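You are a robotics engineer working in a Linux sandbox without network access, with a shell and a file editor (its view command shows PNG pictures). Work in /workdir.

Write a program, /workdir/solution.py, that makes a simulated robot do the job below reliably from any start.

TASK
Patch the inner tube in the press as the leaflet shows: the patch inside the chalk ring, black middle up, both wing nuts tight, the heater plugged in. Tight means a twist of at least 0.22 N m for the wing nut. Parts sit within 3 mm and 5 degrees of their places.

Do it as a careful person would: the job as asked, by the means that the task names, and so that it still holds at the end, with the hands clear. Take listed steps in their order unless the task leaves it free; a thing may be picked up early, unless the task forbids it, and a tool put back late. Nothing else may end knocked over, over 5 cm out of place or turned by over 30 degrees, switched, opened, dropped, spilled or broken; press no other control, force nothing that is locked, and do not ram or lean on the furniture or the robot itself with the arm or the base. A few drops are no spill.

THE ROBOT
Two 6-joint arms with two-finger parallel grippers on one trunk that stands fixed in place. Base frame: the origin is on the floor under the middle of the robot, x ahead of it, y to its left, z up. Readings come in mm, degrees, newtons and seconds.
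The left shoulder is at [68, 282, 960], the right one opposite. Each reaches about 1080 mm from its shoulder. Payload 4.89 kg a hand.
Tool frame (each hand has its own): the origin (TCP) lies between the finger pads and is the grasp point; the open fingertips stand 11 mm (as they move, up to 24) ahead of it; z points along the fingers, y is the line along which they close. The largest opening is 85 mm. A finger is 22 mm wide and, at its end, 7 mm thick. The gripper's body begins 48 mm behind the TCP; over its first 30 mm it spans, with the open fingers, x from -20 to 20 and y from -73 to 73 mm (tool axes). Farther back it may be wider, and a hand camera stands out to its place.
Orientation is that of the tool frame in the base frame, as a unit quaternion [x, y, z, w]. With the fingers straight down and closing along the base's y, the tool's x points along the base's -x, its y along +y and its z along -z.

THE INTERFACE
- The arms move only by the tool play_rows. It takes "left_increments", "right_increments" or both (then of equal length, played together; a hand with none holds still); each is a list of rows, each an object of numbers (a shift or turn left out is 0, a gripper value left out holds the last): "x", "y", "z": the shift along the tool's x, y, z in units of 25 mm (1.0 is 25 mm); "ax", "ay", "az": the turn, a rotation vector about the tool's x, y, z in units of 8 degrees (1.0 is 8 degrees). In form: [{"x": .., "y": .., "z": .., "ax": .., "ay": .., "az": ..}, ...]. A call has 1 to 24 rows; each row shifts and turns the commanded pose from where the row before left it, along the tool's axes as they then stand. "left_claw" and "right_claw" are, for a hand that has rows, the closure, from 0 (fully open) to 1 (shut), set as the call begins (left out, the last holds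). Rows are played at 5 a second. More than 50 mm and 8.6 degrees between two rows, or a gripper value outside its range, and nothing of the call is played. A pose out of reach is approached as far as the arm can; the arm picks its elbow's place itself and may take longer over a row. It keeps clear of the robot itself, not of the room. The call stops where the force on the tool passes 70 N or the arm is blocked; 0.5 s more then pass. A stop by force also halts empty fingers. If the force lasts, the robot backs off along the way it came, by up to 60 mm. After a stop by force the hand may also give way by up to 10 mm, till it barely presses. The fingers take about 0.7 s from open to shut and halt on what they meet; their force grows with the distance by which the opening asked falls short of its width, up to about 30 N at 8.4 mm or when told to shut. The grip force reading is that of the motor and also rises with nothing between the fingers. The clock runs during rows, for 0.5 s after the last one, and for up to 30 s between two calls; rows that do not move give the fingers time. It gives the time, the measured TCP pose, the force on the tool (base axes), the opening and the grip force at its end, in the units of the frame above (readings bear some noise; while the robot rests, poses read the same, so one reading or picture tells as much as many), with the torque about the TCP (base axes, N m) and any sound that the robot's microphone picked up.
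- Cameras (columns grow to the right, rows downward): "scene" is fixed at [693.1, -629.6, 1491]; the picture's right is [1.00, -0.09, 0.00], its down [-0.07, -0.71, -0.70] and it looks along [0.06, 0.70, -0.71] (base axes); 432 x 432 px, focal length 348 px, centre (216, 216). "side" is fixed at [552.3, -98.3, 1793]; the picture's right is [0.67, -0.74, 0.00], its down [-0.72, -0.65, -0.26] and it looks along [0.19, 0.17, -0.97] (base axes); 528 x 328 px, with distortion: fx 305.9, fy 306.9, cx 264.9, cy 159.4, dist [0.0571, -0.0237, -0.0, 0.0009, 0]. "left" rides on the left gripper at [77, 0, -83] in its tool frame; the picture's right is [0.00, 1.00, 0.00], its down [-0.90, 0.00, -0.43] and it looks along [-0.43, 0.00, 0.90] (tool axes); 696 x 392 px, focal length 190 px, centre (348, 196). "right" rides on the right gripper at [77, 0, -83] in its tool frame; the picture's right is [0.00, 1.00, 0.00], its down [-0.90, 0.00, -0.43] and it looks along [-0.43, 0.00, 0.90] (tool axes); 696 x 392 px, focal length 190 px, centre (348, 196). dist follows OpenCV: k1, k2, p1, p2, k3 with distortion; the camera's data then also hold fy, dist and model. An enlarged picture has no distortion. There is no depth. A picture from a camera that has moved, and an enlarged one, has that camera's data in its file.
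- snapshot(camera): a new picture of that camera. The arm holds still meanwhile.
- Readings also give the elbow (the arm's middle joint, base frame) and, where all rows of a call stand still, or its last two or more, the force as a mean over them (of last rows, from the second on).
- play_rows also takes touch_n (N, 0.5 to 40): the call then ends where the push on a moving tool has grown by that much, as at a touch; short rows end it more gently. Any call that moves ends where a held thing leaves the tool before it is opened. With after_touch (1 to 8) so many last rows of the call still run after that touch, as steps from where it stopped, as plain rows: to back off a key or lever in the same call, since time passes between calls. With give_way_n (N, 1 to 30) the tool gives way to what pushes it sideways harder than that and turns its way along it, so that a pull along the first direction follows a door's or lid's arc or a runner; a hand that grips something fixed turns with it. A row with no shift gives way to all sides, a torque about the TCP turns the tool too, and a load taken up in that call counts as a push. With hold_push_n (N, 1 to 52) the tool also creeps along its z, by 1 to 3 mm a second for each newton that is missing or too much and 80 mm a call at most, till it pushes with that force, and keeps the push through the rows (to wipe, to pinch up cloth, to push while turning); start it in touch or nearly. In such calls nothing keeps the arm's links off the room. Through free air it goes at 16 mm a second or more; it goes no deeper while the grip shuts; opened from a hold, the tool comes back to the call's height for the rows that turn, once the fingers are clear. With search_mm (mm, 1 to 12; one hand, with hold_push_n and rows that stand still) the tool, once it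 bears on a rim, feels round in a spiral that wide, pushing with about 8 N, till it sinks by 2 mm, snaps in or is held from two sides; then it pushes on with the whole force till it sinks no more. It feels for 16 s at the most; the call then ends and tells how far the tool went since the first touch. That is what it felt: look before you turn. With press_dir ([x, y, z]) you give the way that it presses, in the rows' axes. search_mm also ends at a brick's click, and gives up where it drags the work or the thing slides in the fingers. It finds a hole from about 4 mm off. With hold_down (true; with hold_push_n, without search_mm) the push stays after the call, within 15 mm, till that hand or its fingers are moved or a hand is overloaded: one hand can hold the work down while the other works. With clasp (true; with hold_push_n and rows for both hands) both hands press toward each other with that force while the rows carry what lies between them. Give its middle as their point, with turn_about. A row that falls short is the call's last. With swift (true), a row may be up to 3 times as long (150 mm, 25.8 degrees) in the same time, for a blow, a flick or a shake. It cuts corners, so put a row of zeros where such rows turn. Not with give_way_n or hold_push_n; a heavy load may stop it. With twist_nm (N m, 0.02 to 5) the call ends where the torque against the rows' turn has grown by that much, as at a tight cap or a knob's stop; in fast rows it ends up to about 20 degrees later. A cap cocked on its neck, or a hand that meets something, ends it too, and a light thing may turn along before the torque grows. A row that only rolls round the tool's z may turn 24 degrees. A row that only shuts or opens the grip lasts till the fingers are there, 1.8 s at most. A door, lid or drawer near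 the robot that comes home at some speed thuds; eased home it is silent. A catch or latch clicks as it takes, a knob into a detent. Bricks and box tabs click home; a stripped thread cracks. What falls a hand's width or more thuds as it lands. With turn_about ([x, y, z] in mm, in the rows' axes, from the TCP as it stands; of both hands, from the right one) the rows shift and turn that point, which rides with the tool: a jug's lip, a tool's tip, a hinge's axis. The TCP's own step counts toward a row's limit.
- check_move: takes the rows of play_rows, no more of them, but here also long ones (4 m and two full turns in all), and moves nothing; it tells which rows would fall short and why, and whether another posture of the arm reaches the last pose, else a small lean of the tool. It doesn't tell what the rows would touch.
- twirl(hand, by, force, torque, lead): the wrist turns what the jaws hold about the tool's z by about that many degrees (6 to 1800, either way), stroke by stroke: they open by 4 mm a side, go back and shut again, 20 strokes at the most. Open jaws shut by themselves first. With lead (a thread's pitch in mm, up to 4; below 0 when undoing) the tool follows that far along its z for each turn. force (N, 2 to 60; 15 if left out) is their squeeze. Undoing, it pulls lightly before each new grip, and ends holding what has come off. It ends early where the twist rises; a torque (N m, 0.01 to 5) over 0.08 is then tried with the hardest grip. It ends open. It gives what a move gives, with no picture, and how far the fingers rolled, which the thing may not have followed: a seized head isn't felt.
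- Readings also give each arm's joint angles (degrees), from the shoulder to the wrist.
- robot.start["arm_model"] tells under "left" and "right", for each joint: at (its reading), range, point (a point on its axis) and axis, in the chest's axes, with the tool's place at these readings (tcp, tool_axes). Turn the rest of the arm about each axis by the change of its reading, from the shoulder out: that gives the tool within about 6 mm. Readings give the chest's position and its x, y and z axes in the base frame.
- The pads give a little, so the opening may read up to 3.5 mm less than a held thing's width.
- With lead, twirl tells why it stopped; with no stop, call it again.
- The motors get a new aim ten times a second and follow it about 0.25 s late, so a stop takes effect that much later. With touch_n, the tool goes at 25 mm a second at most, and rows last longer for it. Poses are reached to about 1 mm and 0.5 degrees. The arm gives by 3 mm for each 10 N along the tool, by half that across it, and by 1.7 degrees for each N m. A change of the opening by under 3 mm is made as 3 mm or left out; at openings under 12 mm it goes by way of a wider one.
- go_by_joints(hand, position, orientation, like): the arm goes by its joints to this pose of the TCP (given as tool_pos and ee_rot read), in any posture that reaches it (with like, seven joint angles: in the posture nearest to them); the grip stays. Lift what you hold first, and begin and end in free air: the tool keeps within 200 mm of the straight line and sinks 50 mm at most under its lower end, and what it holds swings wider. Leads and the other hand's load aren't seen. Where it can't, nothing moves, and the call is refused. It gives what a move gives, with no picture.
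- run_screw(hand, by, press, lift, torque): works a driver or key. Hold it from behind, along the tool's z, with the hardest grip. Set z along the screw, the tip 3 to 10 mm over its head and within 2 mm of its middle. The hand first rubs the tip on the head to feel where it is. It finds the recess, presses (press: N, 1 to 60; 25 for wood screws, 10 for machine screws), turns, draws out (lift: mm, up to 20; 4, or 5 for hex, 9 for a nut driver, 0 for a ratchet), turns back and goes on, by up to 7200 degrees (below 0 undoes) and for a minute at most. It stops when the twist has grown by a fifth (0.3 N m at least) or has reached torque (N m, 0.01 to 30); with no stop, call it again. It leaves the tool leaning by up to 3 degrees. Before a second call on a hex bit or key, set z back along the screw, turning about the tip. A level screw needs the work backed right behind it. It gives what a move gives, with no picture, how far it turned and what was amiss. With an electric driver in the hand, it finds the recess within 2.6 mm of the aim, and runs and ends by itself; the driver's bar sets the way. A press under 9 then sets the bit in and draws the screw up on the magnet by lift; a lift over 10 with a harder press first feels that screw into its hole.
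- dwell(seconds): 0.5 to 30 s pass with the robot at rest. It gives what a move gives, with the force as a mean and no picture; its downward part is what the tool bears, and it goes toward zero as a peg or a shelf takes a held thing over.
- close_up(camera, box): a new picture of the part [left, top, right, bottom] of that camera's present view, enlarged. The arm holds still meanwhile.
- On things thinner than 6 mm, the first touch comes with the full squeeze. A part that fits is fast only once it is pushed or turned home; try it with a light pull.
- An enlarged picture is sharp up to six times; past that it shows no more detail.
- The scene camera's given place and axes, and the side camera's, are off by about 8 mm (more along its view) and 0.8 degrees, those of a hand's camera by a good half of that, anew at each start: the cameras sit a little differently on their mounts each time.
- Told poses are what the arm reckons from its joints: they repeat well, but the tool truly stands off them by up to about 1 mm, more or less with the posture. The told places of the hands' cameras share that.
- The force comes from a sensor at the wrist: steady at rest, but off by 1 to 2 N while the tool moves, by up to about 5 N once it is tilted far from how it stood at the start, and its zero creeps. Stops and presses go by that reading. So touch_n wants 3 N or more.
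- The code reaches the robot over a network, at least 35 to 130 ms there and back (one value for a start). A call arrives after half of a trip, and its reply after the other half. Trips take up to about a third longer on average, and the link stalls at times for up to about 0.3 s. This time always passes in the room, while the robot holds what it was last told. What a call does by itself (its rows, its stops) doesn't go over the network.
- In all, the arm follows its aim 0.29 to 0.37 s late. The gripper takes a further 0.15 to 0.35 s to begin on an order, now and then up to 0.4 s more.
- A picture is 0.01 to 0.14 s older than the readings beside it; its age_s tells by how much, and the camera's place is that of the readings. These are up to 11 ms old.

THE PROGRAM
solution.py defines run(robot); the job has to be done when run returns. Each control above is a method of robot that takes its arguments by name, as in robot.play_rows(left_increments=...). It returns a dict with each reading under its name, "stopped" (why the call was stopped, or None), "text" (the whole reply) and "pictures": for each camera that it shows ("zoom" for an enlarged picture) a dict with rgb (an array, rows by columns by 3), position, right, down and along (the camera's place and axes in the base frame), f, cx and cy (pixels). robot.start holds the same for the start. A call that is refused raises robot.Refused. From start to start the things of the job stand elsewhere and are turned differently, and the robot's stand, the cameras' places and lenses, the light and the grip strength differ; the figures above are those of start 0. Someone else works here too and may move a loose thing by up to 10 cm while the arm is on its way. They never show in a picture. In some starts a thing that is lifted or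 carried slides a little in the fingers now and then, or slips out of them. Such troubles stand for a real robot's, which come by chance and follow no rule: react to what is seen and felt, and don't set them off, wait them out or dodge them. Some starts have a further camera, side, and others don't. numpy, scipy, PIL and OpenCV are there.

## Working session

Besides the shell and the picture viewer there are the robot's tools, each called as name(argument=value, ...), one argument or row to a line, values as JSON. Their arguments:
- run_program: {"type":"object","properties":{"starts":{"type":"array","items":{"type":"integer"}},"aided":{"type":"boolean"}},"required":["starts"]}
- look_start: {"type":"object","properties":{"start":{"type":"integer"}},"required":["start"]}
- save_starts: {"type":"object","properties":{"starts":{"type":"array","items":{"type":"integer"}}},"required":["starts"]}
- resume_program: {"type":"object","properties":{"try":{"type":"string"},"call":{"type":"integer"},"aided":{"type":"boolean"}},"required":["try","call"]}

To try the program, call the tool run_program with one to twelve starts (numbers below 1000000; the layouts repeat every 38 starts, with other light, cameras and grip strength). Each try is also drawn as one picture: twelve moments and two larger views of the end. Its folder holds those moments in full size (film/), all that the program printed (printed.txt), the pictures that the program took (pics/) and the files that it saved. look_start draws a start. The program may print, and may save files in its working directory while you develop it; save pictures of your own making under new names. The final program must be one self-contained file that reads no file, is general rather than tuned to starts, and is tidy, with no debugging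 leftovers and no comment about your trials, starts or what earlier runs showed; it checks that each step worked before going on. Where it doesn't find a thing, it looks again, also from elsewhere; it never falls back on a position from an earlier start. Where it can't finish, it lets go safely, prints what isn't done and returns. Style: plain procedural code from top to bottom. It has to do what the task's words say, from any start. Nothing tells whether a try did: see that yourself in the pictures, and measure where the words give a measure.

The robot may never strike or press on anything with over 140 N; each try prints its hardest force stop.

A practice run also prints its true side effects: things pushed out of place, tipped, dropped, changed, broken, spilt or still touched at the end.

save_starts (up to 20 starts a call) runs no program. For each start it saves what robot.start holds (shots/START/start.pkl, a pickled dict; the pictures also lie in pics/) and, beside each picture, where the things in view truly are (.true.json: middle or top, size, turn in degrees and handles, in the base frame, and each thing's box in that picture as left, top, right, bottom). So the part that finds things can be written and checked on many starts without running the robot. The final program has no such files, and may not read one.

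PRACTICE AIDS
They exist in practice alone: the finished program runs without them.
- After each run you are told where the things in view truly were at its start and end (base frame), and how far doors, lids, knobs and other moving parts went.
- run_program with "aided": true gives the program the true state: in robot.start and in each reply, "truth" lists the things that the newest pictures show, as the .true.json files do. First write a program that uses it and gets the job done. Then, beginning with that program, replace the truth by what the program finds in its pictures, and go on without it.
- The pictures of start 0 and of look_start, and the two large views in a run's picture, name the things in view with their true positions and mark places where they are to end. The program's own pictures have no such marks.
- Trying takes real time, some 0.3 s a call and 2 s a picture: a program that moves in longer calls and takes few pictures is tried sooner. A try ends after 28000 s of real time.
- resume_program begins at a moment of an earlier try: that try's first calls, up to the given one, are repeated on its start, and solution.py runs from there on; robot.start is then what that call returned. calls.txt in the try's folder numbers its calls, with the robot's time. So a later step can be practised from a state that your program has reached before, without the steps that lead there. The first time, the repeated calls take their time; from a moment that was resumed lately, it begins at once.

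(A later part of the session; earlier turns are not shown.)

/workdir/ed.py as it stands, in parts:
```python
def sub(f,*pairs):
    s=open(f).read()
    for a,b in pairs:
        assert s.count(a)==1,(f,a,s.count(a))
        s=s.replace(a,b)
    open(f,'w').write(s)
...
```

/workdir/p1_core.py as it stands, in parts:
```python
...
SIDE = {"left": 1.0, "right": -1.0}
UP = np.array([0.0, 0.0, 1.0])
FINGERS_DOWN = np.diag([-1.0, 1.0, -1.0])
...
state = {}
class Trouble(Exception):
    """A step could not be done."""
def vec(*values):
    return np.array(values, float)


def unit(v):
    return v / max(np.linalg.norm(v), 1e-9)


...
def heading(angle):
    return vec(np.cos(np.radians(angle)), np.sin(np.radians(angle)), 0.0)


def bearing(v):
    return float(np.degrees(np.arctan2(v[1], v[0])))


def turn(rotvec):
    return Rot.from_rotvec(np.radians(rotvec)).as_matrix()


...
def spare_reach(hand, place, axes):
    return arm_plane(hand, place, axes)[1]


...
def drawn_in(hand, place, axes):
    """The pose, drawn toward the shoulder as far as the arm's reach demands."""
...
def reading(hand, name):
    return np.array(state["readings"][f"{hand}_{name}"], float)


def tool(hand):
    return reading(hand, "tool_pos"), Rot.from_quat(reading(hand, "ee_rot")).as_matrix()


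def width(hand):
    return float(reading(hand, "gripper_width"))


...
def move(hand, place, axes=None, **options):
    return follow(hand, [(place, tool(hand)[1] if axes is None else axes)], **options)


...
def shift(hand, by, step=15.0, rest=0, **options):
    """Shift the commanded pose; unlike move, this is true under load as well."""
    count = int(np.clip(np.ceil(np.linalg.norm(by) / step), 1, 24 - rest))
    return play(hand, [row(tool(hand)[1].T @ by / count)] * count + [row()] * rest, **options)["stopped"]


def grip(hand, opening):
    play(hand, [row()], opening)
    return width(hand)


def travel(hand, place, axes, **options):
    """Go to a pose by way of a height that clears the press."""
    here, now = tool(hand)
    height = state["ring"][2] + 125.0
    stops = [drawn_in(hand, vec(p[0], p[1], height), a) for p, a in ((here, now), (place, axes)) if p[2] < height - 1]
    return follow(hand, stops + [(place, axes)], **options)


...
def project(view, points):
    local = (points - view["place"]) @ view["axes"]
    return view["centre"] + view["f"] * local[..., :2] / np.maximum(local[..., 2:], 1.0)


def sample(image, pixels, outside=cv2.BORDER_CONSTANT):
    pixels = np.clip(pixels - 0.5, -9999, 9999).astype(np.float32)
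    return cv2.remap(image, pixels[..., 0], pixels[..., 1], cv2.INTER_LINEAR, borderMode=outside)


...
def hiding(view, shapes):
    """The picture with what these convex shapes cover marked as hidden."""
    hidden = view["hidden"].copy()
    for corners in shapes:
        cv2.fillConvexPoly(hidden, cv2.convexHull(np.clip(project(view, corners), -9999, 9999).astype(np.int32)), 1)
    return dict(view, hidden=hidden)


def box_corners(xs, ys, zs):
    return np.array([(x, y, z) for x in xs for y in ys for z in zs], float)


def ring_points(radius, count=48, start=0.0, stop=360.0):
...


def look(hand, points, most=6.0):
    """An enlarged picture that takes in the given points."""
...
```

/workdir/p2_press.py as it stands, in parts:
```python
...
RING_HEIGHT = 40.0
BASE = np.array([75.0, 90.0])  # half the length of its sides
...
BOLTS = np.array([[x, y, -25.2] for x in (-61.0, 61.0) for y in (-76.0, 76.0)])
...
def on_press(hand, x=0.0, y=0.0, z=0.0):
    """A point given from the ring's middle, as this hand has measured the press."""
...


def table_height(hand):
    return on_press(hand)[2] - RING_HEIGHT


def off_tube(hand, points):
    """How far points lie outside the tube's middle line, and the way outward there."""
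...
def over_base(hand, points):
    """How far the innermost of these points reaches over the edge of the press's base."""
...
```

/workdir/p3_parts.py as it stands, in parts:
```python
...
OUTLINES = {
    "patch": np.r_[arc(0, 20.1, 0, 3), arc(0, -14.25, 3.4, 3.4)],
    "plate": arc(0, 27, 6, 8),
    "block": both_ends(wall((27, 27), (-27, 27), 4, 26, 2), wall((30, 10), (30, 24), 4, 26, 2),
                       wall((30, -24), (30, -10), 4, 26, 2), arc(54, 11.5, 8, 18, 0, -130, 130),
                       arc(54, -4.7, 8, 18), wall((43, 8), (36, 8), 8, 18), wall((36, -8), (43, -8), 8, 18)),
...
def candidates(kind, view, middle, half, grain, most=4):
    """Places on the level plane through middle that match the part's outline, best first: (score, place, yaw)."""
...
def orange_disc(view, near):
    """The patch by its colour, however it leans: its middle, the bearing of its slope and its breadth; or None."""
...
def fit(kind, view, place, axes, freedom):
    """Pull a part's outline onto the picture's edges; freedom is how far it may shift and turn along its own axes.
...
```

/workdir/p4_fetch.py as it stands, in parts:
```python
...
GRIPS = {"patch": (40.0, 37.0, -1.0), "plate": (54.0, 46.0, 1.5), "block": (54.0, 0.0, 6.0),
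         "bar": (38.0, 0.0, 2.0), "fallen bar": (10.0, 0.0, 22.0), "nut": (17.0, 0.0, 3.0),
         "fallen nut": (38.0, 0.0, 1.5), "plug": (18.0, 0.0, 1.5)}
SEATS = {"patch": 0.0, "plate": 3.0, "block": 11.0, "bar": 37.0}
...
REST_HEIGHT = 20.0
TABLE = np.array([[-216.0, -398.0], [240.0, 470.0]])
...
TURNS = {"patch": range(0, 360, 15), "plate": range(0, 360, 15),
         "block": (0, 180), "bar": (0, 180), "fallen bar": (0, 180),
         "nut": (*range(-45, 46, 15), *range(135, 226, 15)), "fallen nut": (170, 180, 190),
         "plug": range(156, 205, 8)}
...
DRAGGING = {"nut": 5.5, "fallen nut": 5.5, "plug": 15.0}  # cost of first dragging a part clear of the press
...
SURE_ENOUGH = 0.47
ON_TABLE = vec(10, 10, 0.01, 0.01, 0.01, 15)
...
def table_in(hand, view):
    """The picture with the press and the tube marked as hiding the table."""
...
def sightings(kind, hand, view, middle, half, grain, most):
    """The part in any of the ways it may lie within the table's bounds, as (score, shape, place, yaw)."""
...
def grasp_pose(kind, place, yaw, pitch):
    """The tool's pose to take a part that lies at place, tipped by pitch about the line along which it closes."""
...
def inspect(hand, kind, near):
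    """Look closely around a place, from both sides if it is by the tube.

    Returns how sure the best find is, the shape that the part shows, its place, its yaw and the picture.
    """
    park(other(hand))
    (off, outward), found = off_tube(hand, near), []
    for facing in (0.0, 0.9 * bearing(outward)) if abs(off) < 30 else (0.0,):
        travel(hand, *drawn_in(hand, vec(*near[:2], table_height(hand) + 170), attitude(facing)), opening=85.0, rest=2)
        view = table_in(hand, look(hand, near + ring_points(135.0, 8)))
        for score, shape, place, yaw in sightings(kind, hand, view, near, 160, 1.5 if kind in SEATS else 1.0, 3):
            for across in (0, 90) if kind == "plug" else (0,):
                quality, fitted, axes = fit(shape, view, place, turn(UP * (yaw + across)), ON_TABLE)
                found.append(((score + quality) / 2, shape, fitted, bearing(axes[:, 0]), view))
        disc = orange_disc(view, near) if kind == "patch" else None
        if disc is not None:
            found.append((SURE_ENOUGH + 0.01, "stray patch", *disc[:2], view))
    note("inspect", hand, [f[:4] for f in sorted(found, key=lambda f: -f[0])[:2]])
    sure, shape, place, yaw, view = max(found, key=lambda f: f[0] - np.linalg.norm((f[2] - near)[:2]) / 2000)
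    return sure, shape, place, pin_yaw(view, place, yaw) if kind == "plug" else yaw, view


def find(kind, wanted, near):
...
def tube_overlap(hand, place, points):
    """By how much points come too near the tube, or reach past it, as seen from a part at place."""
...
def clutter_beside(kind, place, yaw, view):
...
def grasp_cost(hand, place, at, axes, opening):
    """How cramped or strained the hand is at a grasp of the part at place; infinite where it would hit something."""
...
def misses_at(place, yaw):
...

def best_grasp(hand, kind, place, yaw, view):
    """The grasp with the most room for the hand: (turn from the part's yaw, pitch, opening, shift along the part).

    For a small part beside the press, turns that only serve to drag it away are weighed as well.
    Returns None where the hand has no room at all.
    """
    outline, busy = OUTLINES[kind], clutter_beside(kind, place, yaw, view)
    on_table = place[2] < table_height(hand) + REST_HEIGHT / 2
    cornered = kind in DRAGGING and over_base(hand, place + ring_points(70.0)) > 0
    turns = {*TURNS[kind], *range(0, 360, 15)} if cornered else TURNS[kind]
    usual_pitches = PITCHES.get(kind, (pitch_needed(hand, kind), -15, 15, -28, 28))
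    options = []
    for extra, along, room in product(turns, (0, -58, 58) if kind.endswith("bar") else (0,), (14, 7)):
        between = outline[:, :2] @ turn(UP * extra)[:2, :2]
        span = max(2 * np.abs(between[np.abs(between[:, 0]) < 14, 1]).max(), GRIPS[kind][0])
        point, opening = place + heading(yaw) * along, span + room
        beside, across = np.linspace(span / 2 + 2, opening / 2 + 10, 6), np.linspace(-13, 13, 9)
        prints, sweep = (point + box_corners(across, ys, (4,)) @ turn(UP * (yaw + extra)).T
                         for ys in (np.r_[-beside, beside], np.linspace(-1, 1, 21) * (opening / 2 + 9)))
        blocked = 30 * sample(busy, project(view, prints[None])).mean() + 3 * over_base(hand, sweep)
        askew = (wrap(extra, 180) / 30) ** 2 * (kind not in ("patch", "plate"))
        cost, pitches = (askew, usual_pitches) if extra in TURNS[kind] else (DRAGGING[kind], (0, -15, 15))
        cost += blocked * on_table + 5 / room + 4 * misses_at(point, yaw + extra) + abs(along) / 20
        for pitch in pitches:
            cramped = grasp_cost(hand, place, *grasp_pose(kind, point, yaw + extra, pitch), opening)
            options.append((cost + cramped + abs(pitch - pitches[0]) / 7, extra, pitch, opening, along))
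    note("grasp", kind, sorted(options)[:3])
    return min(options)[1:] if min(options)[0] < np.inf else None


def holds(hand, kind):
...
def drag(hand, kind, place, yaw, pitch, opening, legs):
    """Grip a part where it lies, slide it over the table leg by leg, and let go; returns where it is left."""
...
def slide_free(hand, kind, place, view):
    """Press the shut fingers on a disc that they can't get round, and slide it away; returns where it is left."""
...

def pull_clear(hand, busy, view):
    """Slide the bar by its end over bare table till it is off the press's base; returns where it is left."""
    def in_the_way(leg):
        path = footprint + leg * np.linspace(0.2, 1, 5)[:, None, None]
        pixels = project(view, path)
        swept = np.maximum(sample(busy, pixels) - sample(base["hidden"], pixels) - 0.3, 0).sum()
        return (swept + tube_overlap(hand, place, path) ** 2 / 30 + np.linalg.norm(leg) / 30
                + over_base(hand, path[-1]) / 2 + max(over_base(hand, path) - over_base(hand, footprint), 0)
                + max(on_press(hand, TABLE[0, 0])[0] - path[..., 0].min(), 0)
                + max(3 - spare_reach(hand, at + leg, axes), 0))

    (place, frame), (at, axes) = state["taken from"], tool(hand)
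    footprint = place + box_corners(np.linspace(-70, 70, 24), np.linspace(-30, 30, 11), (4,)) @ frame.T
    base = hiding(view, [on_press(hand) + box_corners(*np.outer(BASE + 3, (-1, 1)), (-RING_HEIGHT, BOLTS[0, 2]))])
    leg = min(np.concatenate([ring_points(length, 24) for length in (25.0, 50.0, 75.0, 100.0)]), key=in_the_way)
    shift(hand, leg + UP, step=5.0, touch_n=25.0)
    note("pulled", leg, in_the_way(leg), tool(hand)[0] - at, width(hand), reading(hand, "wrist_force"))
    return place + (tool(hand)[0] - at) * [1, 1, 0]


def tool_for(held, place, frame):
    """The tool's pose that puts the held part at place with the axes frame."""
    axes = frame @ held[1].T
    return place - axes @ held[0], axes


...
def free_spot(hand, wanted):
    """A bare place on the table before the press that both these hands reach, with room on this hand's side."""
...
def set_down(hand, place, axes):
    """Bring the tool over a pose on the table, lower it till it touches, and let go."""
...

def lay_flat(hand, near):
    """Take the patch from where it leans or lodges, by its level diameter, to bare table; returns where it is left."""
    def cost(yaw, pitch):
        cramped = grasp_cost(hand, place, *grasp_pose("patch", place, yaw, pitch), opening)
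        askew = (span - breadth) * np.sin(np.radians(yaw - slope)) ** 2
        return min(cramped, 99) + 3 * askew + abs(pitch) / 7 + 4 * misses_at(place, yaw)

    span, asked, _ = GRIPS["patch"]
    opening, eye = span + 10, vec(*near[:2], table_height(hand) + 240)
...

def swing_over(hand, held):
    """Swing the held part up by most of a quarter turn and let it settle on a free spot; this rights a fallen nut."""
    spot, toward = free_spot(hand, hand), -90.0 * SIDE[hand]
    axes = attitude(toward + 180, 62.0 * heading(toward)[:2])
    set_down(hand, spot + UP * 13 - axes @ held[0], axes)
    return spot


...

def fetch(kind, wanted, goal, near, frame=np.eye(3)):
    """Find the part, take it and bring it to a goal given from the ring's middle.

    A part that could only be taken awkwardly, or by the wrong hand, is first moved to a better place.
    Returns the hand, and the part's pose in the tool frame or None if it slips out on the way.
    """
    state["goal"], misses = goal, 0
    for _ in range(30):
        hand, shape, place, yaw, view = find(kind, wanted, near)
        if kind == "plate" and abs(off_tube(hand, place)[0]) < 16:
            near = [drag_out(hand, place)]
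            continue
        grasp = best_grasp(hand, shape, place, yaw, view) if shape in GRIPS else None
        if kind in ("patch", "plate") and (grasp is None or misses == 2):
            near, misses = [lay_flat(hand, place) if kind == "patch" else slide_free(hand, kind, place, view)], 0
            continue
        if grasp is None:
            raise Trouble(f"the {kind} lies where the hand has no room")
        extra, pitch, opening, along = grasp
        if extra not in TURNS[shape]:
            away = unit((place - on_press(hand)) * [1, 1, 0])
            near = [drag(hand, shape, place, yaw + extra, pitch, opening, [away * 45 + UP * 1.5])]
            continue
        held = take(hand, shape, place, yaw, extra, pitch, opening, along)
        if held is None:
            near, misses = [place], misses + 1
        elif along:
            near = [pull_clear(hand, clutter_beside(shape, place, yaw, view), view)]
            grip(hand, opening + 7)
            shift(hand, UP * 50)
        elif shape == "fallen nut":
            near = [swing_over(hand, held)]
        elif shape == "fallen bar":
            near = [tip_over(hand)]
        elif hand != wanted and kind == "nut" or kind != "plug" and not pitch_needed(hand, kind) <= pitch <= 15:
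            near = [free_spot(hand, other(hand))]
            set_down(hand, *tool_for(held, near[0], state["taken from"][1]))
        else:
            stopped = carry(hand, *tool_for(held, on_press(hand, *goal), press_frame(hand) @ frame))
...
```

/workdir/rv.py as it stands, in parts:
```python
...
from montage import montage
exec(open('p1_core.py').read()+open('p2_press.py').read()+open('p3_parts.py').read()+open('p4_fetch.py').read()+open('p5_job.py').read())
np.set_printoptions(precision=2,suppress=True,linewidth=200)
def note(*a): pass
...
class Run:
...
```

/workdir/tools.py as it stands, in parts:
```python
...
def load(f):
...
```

View /workdir/m1.png

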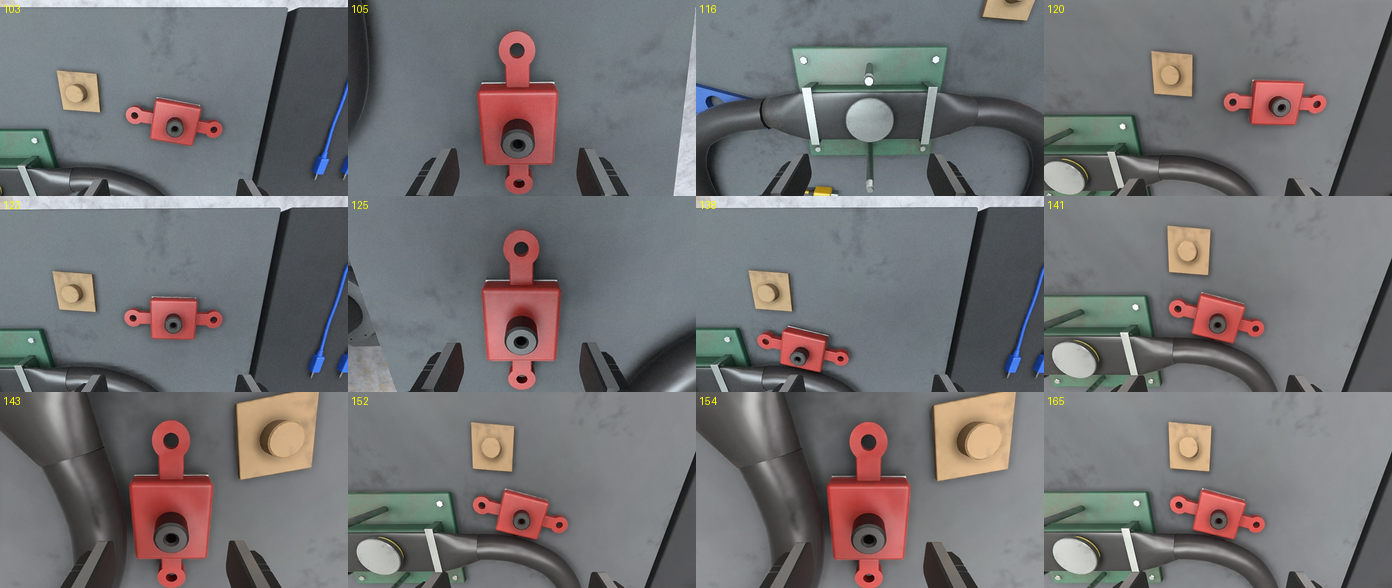

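```bash
cd /workdir; grep -h "where block" runs/0[345]*/log.txt | cut -c1-90 | tail -40
```

```text
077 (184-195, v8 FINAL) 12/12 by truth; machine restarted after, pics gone
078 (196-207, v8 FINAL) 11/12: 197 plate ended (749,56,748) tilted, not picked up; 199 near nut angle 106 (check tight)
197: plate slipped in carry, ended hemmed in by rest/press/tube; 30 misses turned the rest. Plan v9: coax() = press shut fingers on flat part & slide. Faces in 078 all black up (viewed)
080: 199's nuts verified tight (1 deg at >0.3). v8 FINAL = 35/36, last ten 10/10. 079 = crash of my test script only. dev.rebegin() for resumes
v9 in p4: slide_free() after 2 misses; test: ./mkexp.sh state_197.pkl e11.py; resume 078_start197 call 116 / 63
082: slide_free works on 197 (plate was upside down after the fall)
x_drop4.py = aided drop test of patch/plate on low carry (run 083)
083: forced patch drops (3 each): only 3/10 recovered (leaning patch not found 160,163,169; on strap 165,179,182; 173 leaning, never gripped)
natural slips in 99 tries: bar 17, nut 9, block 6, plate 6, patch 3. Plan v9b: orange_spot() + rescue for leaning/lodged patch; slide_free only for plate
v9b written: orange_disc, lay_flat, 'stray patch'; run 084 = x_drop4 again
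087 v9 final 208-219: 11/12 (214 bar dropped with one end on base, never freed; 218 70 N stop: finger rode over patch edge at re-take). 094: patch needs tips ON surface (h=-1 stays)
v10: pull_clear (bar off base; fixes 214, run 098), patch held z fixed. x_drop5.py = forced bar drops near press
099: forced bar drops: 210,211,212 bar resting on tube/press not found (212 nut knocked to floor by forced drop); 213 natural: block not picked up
190 #120   where block (((-9 247 -758) 134))
208 #135   where block (((-54 128 -15) 5))
206 #131   where block (((-22 5 29) 88))
190 #122   where block (((-87 149 -8) 74))
83 #47   where block (((-83 166 -18) 0))
86 #51   where block (((-83 166 -18) 0))
91 #49   where block (((-15 41 23) 137))
93 #53   where block (((-15 41 23) 137))
143 #78   where block (((42 87 -728) 61) ((70 71 -753) 123))
84 #48   where block (((-149 159 -18) 0))
88 #52   where block (((-149 159 -18) 0))
88 #49   where block (((-20 267 -18) 134))
90 #53   where block (((-20 267 -18) 134))
80 #45   where block (((-99 257 -18) 0))
82 #49   where block (((-99 257 -18) 0))
94 #52   where block (((-102 124 -13) 90))
97 #56   where block (((-102 124 -13) 90))
85 #49   where block (((-14 23 22) 180))
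87 #53   where block (((-14 23 22) 180))
82 #48   where block (((-7 6 22) 0))
83 #52   where block (((-7 6 22) 0))
84 #49   where block (((-60 194 -18) 0))
88 #53   where block (((-60 194 -18) 0))
```

```bash
cd /workdir && python3 - <<'E'
import glob,re,numpy as np
rows=[]
for f in sorted(glob.glob('runs/*/log.txt')):
    L=open(f).read().split('\n'); ring=None; kind=None
    for i,l in enumerate(L):
        m=re.search(r'calibrate right \(.*?\) \[(.*?)\]',l)
        if m:
            v=[float(x) for x in m.group(1).split()]
            if len(v)==10: ring=np.array(v[6:9])
        m=re.search(r'gripped (\D+) ',l)
        if m: kind=m.group(1)
        if 'held thing left' in l and ring is not None and int(f[5:8])>=45 and int(f[5:8])!=94:
            m=re.search(r'\[([-\d. ]+)\] \[',l)
            if not m: continue
            p=np.array([float(x) for x in m.group(1).split()])-ring
            nxt=next((x for x in L[i:] if ' hover ' in x),'')
            m=re.search(r'hover (\D+) ([\d.]+) \[(.*?)\]',nxt)
            rows.append((kind,f[5:-8],p.round(),(m.group(1),m.group(2),(np.array([float(x) for x in m.group(3).split()])-ring).round()) if m else None))
for r in sorted(rows,key=lambda r:r[0]): print(*r)
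E
```

```text
bar 050_start80 [-18. -40. 125.] ('bar', '0.49', array([-118.,  -66.,  -40.]))
bar 050_start80 [-151.  -58.   39.] ('bar', '0.70', array([-154.,  -60.,  -40.]))
bar 050_start80 [-154.  -60.   39.] ('bar', '0.67', array([-155.,  -61.,  -40.]))
bar 058_start103 [ -50. -278.   41.] ('bar', '0.84', array([ -56., -307.,  -40.]))
bar 058_start108 [-1.  0. 90.] ('bar', '0.42', array([ 2.,  1., 37.]))
bar 058_start110 [-152. -262.   39.] ('bar', '0.83', array([-171., -288.,  -40.]))
bar 058_start110 [-119. -201.   38.] ('bar', '0.80', array([-169., -244.,  -40.]))
bar 060_start7 [-130. -230.   40.] ('bar', '0.72', array([-148., -264.,  -40.]))
bar 064_start130 [ -10. -303.   40.] ('bar', '0.72', array([ -11., -316.,  -40.]))
bar 064_start132 [  31. -266.   40.] ('bar', '0.83', array([  39., -308.,  -40.]))
bar 066_start140 [ -94. -180.   32.] ('bar', '0.78', array([ -73., -199.,  -40.]))
bar 066_start143 [  39. -322.   40.] ('bar', '0.79', array([  42., -351.,  -40.]))
bar 088_start214 [ -94. -233.   40.] ('bar', '0.82', array([ -90., -304.,  -40.]))
bar 099_start215 [-141. -106.   40.] ('bar', '0.76', array([-140., -104.,  -40.]))
block 050_start81 [-47. 209.  40.] ('block', '0.86', array([-60., 271., -40.]))
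block 051_start91 [-85. 281.  41.] ('block', '0.86', array([-91., 308., -40.]))
block 051_start91 [-78. 260.  40.] ('block', '0.83', array([-91., 304., -40.]))
block 051_start99 [-74. 230.  40.] ('block', '0.83', array([-93., 273., -40.]))
block 057_start13 [-73. 295.  43.] ('block', '0.85', array([-84., 329., -40.]))
block 057_start13 [-52. 204.  42.] ('block', '0.86', array([-52., 274., -40.]))
block 064_start125 [-81. 236.  41.] ('block', '0.86', array([-97., 286., -40.]))
block 064_start125 [-77. 227.  42.] ('block', '0.83', array([-89., 283., -40.]))
block 088_start214 [-54. 296.  41.] ('block', '0.80', array([-54., 348., -40.]))
block 099_start213 [-67. 207.  42.] ('block', '0.86', array([-93., 281., -40.]))
block 099_start213 [-52. 161.  42.] ('block', '0.82', array([-45., 184., -40.]))
nut 051_start89 [-116. -128.   42.] ('nut', '0.92', array([-142., -154.,  -40.]))
nut 051_start91 [-98. -20. 126.] ('nut', '0.87', array([-145.,  -25.,  -40.]))
nut 058_start101 [-153. -241.  124.] ('nut', '0.92', array([-128., -308.,  -40.]))
nut 058_start110 [-118. -125.  110.] ('nut', '0.92', array([-117., -125.,  -40.]))
nut 064_start125 [ -57. -100.  124.] ('fallen nut', '0.50', array([-102., -167.,  -40.]))
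nut 064_start130 [-126.   -2.   43.] ('nut', '0.82', array([-126.,   -2.,  -40.]))
nut 075_start171 [ -74. -155.  116.] ('nut', '0.92', array([ -75., -155.,  -40.]))
patch 051_start92 [-59.  45. 126.] ('patch', '0.71', array([-133.,   77.,  -20.]))
patch 061_start26 [-25.  75.  37.] ('patch', '0.22', array([-82.,  78., -20.]))
patch 083_start167 [ 0.  1. 39.] ('patch', '1.00', array([-1.,  4.,  0.]))
patch 083_start188 [-55. 100.  36.] ('patch', '1.00', array([-66., 121., -40.]))
patch 099_start208 [-7. 25. 36.] ('patch', '1.00', array([-157., -220.,  -40.]))
patch 099_start213 [-26.  80.  37.] ('patch', '0.37', array([-62., 101., -40.]))
plate 050_start84 [-10.   2. 126.] ('plate', '1.00', array([-122.,  117.,  -40.]))
plate 058_start108 [-146.   39.   36.] ('plate', '0.96', array([-148.,   38.,  -40.]))
plate 060_start7 [-40. 206.  36.] ('plate', '1.00', array([-43., 228., -40.]))
plate 060_start9 [-106.  -13.   25.] ('plate', '0.88', array([-104.,   -8.,  -40.]))
plate 061_start9 [-107.  -14.   24.] ('plate', '0.82', array([-104.,   -8.,  -40.]))
plate 064_start132 [-161.  246.   29.] ('plate', '1.00', array([-156.,  240.,  -40.]))
```

```bash
cd /workdir && cat ed.py && python3 - <<'E'
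from ed import sub
s=open('p4_fetch.py').read()
a=s.index('def pull_clear('); b=s.index('def tool_for(')
s=s[:a]+'''def way_out(hand, kind, place, frame, busy, view):
    """The slide over bare table that brings a part clear of the press and the tube."""
    def overlaps(points):
        return vec(over_base(hand, points), tube_overlap(hand, place, points))

    def cost(leg):
        path = footprint + leg * np.linspace(0.2, 1, 5)[:, None, None]
        return (sample(loose, project(view, path)).sum() + np.linalg.norm(leg) / 30
                + overlaps(path[-1]).sum() / 2 + np.maximum(overlaps(path) - overlaps(footprint), 0).sum()
                + max(on_press(hand, TABLE[0, 0])[0] - path[..., 0].min(), 0)
                + max(12 - spare_reach(hand, place + leg + UP * 70, FINGERS_DOWN), 0))

    xs, ys = (np.linspace(-half, half, int(half / 3) + 1) for half in OUTLINES[kind][:, :2].max(0) + (2, 11))
    footprint = place + box_corners(xs, ys, (4,)) @ frame.T
    base = on_press(hand) + box_corners(*np.outer(BASE + 3, (-1, 1)), (-RING_HEIGHT, BOLTS[0, 2]))
    loose = np.maximum(busy - hiding(view, [base])["hidden"] - 0.3, 0)
    leg = min(np.concatenate([ring_points(length, 24) for length in (25.0, 50.0, 75.0, 100.0)]), key=cost)
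    note("way out", kind, leg, cost(leg))
    return leg + UP


def drag_by_socket(hand, place, yaw, view):
    """Take the block by its socket and slide it to where its sides are free; returns where it is left."""
    leg = way_out(hand, "block", place, turn(UP * yaw), clutter_beside("block", place, yaw, view), view)
    facing, pitch = min(product(range(0, 360, 30), (0, 15)), key=lambda option: option[1] / 7 + sum(
        grasp_cost(hand, place, *grasp_pose("socket", place + by, *option), 40.0) for by in (0, leg)))
    return drag(hand, "socket", place, facing, pitch, 40.0, [leg])


'''+s[b:]
a=s.index('def lay_flat('); b=s.index('def swing_over(')
s=s[:a]+'''def lift_off(hand, kind, point, yaw, pitch, opening, from_spot):
    """Grip a part by touch where it leans or lodges, and set it on bare table; returns that spot, or None."""
    at, axes = grasp_pose(kind, point, yaw, pitch)
    travel(hand, *drawn_in(hand, at + UP * 45, axes), opening=opening, rest=2)
    move(hand, at - UP * 9, axes, step=4.0, touch_n=4.0)
    grip(hand, GRIPS[kind][1])
    note("stray gripped", kind, yaw, pitch, tool(hand)[0] - at, width(hand))
    if shift(hand, UP * 45, step=5.0, rest=1, touch_n=12.0) or not holds(hand, kind):
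        note("not lifted", state["readings"]["stopped"], width(hand), reading(hand, "wrist_force"))
        state["missed"].append((point, yaw))
        grip(hand, opening)
        return None
    spot = free_spot(hand, hand)
    set_down(hand, *grasp_pose(kind, spot + from_spot, yaw, pitch))
    return spot


def lay_patch_flat(hand, near):
    """Take the patch from where it leans or lodges, by its level diameter, to bare table; returns where it is left."""
    def cost(yaw, pitch):
        cramped = grasp_cost(hand, place, *grasp_pose("patch", place, yaw, pitch), span + 10)
        askew = (span - breadth) * np.sin(np.radians(yaw - slope)) ** 2
        return min(cramped, 99) + 3 * askew + abs(pitch) / 7 + 4 * misses_at(place, yaw)

    span, eye = GRIPS["patch"][0], vec(*near[:2], table_height(hand) + 240)
    travel(hand, *drawn_in(hand, eye - FINGERS_DOWN @ state["camera"][hand]["place"], FINGERS_DOWN), rest=2)
    view = table_in(hand, look(hand, near + ring_points(95.0, 8)))
    disc = orange_disc(view, near)
    note("stray", disc)
    if disc is None:
        return near
    place, slope, breadth = disc
    yaw, pitch = min(product(range(0, 360, 10), (0, -15, 15)), key=lambda option: cost(*option))
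    spot = lift_off(hand, "patch", place, yaw, pitch, span + 10, np.zeros(3))
    return slide_free(hand, "patch", vec(*place[:2], table_height(hand)), view) if spot is None else spot


def lay_bar_flat(hand, near, view):
    """Take the bar from what it rests on to bare table; returns where it is left."""
    _, place, frame = raised_bar(view, vec(*near[:2], table_height(hand)))
    yaw, slope = bearing(frame[:, 0]), frame[2, 0]
    grasp = best_grasp(hand, "bar", place, yaw, view, slope)
    if grasp is None:
        raise Trouble("the bar rests where the hand has no room")
    extra, pitch, opening, along = grasp
    from_spot = frame[:, 0] * along + vec(0, 25 * SIDE[hand], OUTLINES["bar"][:, 0].max() * abs(slope))
    spot = lift_off(hand, "bar", place + frame[:, 0] * along, yaw + extra, pitch, opening, from_spot)
    return place if spot is None else spot


'''+s[b:]
open('p4_fetch.py','w').write(s)
sub('p4_fetch.py',
('''"plug": (18.0, 0.0, 1.5)}''','''"plug": (18.0, 0.0, 1.5), "socket": (22.0, 0.0, 30.0)}'''),
('''        disc = orange_disc(view, near) if kind == "patch" else None
        if disc is not None:
            found.append((SURE_ENOUGH + 0.01, "stray patch", *disc[:2], view))
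''','''        disc = orange_disc(view, near) if kind == "patch" else None
        if disc is not None:
            found.append((SURE_ENOUGH + 0.01, "stray patch", *disc[:2], view))
        if kind == "bar" and max(f[0] for f in found) < 0.6:
            quality, place, axes = raised_bar(view, vec(*near[:2], table_height(hand)))
            if place[2] > table_height(hand) + 5:
                found.append((quality - 0.1, "stray bar", place, bearing(axes[:, 0]), view))
'''),
('''def best_grasp(hand, kind, place, yaw, view):''','''def best_grasp(hand, kind, place, yaw, view, slope=0.0):'''),
('''    For a small part beside the press, turns that only serve to drag it away are weighed as well.
''','''    For a small part that is beside the press or was missed, turns that only serve to drag it away count as well.
'''),
('''    on_table = place[2] < table_height(hand) + REST_HEIGHT / 2
    cornered = kind in DRAGGING and over_base(hand, place + ring_points(70.0)) > 0
    turns = {*TURNS[kind], *range(0, 360, 15)} if cornered else TURNS[kind]
''','''    cornered = beside_press(hand, place) or any(misses_at(place, yaw + extra) for extra in TURNS[kind])
    turns = {*TURNS[kind], *range(0, 360, 15)} if cornered and kind in DRAGGING else TURNS[kind]
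'''),
('''        point, opening = place + heading(yaw) * along, span + room
''','''        point, opening = place + (heading(yaw) * np.sqrt(1 - slope ** 2) + UP * slope) * along, span + room
        on_table = point[2] < table_height(hand) + REST_HEIGHT - 4
'''),
('''def best_grasp(''','''def beside_press(hand, place):
    return over_base(hand, place + ring_points(70.0)) > 0


def best_grasp('''),
('''        grasp = best_grasp(hand, shape, place, yaw, view) if shape in GRIPS else None
        if kind in ("patch", "plate") and (grasp is None or misses == 2):
            near, misses = [lay_flat(hand, place) if kind == "patch" else slide_free(hand, kind, place, view)], 0
            continue
        if grasp is None:
            raise Trouble(f"the {kind} lies where the hand has no room")
        extra, pitch, opening, along = grasp
        if extra not in TURNS[shape]:
            away = unit((place - on_press(hand)) * [1, 1, 0])
''','''        grasp = best_grasp(hand, shape, place, yaw, view) if shape in GRIPS else None
        if grasp is None or misses == 2 and kind in ("patch", "plate", "block"):
            near, misses = [make_room(hand, shape, place, yaw, view)], 0
            continue
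        extra, pitch, opening, along = grasp
        if extra not in TURNS[shape]:
            away = unit((place - on_press(hand)) * [1, 1, 0] if beside_press(hand, place) else off * outward)
'''),
('''        if kind == "plate" and abs(off_tube(hand, place)[0]) < 16:
''','''        off, outward = off_tube(hand, place)
        if kind == "plate" and abs(off) < 16:
'''),
('''            near = [pull_clear(hand, clutter_beside(shape, place, yaw, view), view)]
            grip(hand, opening + 7)
            shift(hand, UP * 50)
''','''            leg = way_out(hand, "bar", *state["taken from"], clutter_beside(shape, place, yaw, view), view)
            shift(hand, leg, step=5.0, touch_n=25.0)
            grip(hand, opening + 7)
            shift(hand, UP * 50)
            near = [state["taken from"][0] + leg]
'''),
('''def fetch(''','''def make_room(hand, shape, place, yaw, view):
    """Move a part that can't be taken as it lies; returns where it is left."""
    if shape.endswith("patch"):
        return lay_patch_flat(hand, place)
    if shape == "plate":
        return slide_free(hand, shape, place, view)
    if shape == "block":
        return drag_by_socket(hand, place, yaw, view)
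    if shape == "stray bar":
        return lay_bar_flat(hand, place, view)
    raise Trouble(f"the {shape} lies where the hand has no room")


def fetch('''))
open('p3_parts.py','a').write('''

def raised_bar(view, near):
    """How well the bar matches if it may rest on something near a place on the table, and its pose."""
    view, found = dict(view, hidden=np.zeros_like(view["hidden"])), []
    for level in (10, 25, 40):
        _, place, yaw = candidates("bar", view, near + UP * level, 160, 2.0, 1)[0]
        for pitch in (-25, 0, 25):
            pose = place, turn(UP * yaw) @ turn((0, pitch, 0))
            for _ in range(3):
                quality, *pose = fit("bar", view, *pose, np.full(6, 10.0))
            found.append((quality, *pose))
    return max(found, key=lambda f: f[0])
''')
E
cat > t_raised.py <<'E'
from rv import *
import time
for d in sorted(glob.glob('runs/099_*')):
    R=Run(d[5:]); state.update(pickle.load(open(d+'/state_end.pkl','rb')))
    L=open(d+'/log.txt').read().split('STEP bar')
    if len(L)<2: continue
    n0=int(L[1].split('#')[1].split()[0]); print(d); k=0
    for m in R.meta:
        if m['n']<n0 or abs(m['tool'][0][2]-910)>3: continue
        T=[t for t in (m['truth'] or []) if 'clamp bar' in t['name']]
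        hand=m['hand']; v=table_in(hand,R.view(m['n'])); near=vec(*m['tool'][0][:2],table_height(hand))
        flat=max(((s+fit(sh,v,p,turn(UP*y),ON_TABLE)[0])/2,sh) for s,sh,p,y in sightings('bar',hand,v,near,160,1.5,3))
        if flat[0]>0.6: continue
        k+=1
        if k>9: break
        t0=time.time(); q,p,A=raised_bar(v,near)
        print(' ',m['n'],'flat %.2f %s'%flat,'raised %.2f'%q,'h %.0f'%(p[2]-740),'pitch %.0f roll %.0f'%tuple(np.degrees(np.arcsin(A[2,:2]))),*((p+A[:,2]*5-T[0]['centre'],'tilt',T[0].get('tilt')) if T else ('unseen',)),'%.1fs'%(time.time()-t0))
E
python3 t_raised.py
```

```text
def sub(f,*pairs):
    s=open(f).read()
    for a,b in pairs:
        assert s.count(a)==1,(f,a,s.count(a))
        s=s.replace(a,b)
    open(f,'w').write(s)
def redef(f,name,new):
    import re
    s=open(f).read()
    m=re.search(r'^def %s\(.*?(?=^\n\n\S|\Z)'%name,s,re.S|re.M)
    assert m,name
    new=new.strip('\n')
    s=s[:m.start()]+new+'\n'+s[m.end():] if new else s[:m.start()]+s[m.end()+2:]
    open(f,'w').write(s)
runs/099_start208
  208 flat 0.39 fallen bar raised 0.77 h 28 pitch -24 roll -2 [-0.67  2.05  1.8 ] tilt 22 2.3s
  210 flat 0.39 fallen bar raised 0.78 h 27 pitch 23 roll -0 [0.84 1.77 1.02] tilt 22 2.6s
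  212 flat 0.00 fallen bar raised 0.00 h 11 pitch 25 roll 0 [ -68.11 -384.    -15.81] tilt 22 2.0s
  214 flat 0.00 fallen bar raised 0.00 h 11 pitch 25 roll 0 [ -17.21 -422.1   -15.81] tilt 22 2.1s
  216 flat 0.04 fallen bar raised 0.15 h 39 pitch 2 roll 1 [-32.38 -18.37  12.88] tilt 22 2.1s
  218 flat 0.05 fallen bar raised 0.14 h 47 pitch -3 roll -2 [-27.29 -21.02  21.22] tilt 22 2.1s
  226 flat 0.50 bar raised 0.85 h 28 pitch 23 roll 9 [-0.54  1.36  1.66] tilt 22 2.4s
  242 flat 0.51 bar raised 0.84 h 9 pitch -4 roll -12 [-0.65  1.53  3.16] tilt 5 2.8s
  285 flat 0.35 fallen bar raised 0.67 h 2 pitch 1 roll -3 [-1.26  2.48  1.72] tilt 0 2.2s
runs/099_start209
  124 flat 0.48 fallen bar raised 0.81 h 25 pitch -15 roll -9 [ 0.78 -0.49  1.91] tilt 20 2.6s
  126 flat 0.46 bar raised 0.83 h 25 pitch -18 roll -6 [ 0.85 -1.23  1.24] tilt 20 2.8s
runs/099_start210
  125 flat 0.45 fallen bar raised 0.86 h 38 pitch -33 roll -4 [-0.84 -0.99  1.9 ] tilt 149 2.2s
  127 flat 0.38 fallen bar raised 0.78 h 33 pitch -31 roll 0 [-1.16 -2.24 -2.89] tilt 149 2.2s
  129 flat 0.38 bar raised 0.64 h 39 pitch -32 roll -10 [-1.64 -1.15  3.01] tilt 149 2.8s
  131 flat 0.27 bar raised 0.35 h 38 pitch -31 roll -18 [-2.63 -1.66  2.41] tilt 149 2.1s
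  133 flat 0.45 fallen bar raised 0.79 h 38 pitch -33 roll -6 [-1.63 -1.    2.1 ] tilt 149 2.2s
  141 flat 0.40 bar raised 0.84 h 39 pitch -34 roll 1 [-1.89 -1.22  2.67] tilt 149 2.3s
  143 flat 0.46 bar raised 0.84 h 37 pitch -33 roll 7 [-0.49 -1.19  0.83] tilt 149 2.2s
  145 flat 0.42 bar raised 0.66 h 39 pitch -33 roll 13 [-1.76 -1.2   2.95] tilt 149 2.2s
  147 flat 0.16 fallen bar raised 0.10 h 12 pitch -21 roll -4 [  1.44 139.99 -22.89] tilt 149 2.2s
runs/099_start211
  128 flat 0.41 fallen bar raised 0.88 h 42 pitch -0 roll 4 [-0.12 -0.37 -0.18] tilt 1 2.8s
  130 flat 0.32 fallen bar raised 0.84 h 43 pitch -0 roll -5 [0.43 0.34 1.  ] tilt 1 3.0s
  132 flat 0.00 fallen bar raised 0.00 h 10 pitch 25 roll 0 [-155.71 -383.3   -32.27] tilt 1 2.2s
  134 flat 0.00 fallen bar raised 0.00 h 10 pitch 25 roll 0 [-250.71 -374.8   -32.27] tilt 1 1.9s
  136 flat 0.10 fallen bar raised 0.14 h 15 pitch -5 roll 2 [-77.27 -12.52 -27.  ] tilt 1 2.3s
  138 flat 0.11 bar raised 0.14 h 12 pitch 24 roll 9 [-90.71 -17.6  -30.53] tilt 1 2.2s
  146 flat 0.31 bar raised 0.85 h 45 pitch -2 roll -0 [-0.68 -0.4   2.84] tilt 1 2.3s
  148 flat 0.31 fallen bar raised 0.81 h 43 pitch 0 roll -4 [0.13 0.06 1.33] tilt 1 3.0s
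  150 flat 0.36 fallen bar raised 0.85 h 44 pitch -1 roll 5 [-0.28  0.01  1.49] tilt 1 3.2s
runs/099_start212
  123 flat 0.57 bar raised 0.87 h 8 pitch -0 roll -23 [0.18 0.64 0.48] tilt 158 2.3s
  125 flat 0.50 bar raised 0.83 h 7 pitch -0 roll -22 [-0.04  0.85 -0.51] tilt 158 2.7s
  212 flat 0.32 fallen bar raised 0.55 h 13 pitch -20 roll 2 [  8.75  -5.9  -13.78] tilt 157 2.9s
  214 flat 0.35 fallen bar raised 0.58 h 22 pitch -22 roll 3 [-0.52 -1.59 -3.9 ] tilt 157 2.3s
  216 flat 0.02 fallen bar raised 0.00 h 11 pitch 25 roll 0 [-166.8  -340.22  -15.88] tilt 157 2.1s
  218 flat 0.00 fallen bar raised 0.00 h 11 pitch 25 roll 0 [-385.41 -356.4   -15.88] tilt 157 2.4s
  220 flat 0.00 fallen bar raised 0.00 h 11 pitch 25 roll 0 [-165.11 -359.7   -15.88] tilt 157 3.0s
  228 flat 0.46 bar raised 0.84 h 28 pitch -24 roll 2 [0.42 0.07 1.78] tilt 157 2.8s
  230 flat 0.47 fallen bar raised 0.82 h 26 pitch 23 roll -2 [ 0.38  0.2  -0.66] tilt 157 2.8s
runs/099_start215
  180 flat 0.55 bar raised 0.82 h 3 pitch 1 roll -5 [-1.03  1.05  3.4 ] tilt 0 2.4s
runs/099_start217
  124 flat 0.47 bar raised 0.80 h 10 pitch 1 roll 23 [-0.59  1.67  3.2 ] tilt 161 2.3s
  126 flat 0.43 fallen bar raised 0.77 h 8 pitch 1 roll 19 [1.32 0.94 1.69] tilt 161 2.2s
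  143 flat 0.47 bar raised 0.77 h 6 pitch 0 roll 18 [-0.57  0.29 -0.58] tilt 162 2.3s
  183 flat 0.17 bar raised 0.39 h 37 pitch 25 roll 9 [-7.89 29.81 36.49] tilt 180 2.3s
  185 flat 0.16 fallen bar raised 0.25 h 10 pitch -1 roll -7 [-47.15  64.56   9.76] tilt 180 2.2s
  209 flat 0.58 bar raised 0.83 h 12 pitch 10 roll 4 [-1.53  0.22  3.28] tilt 172 2.4s
```

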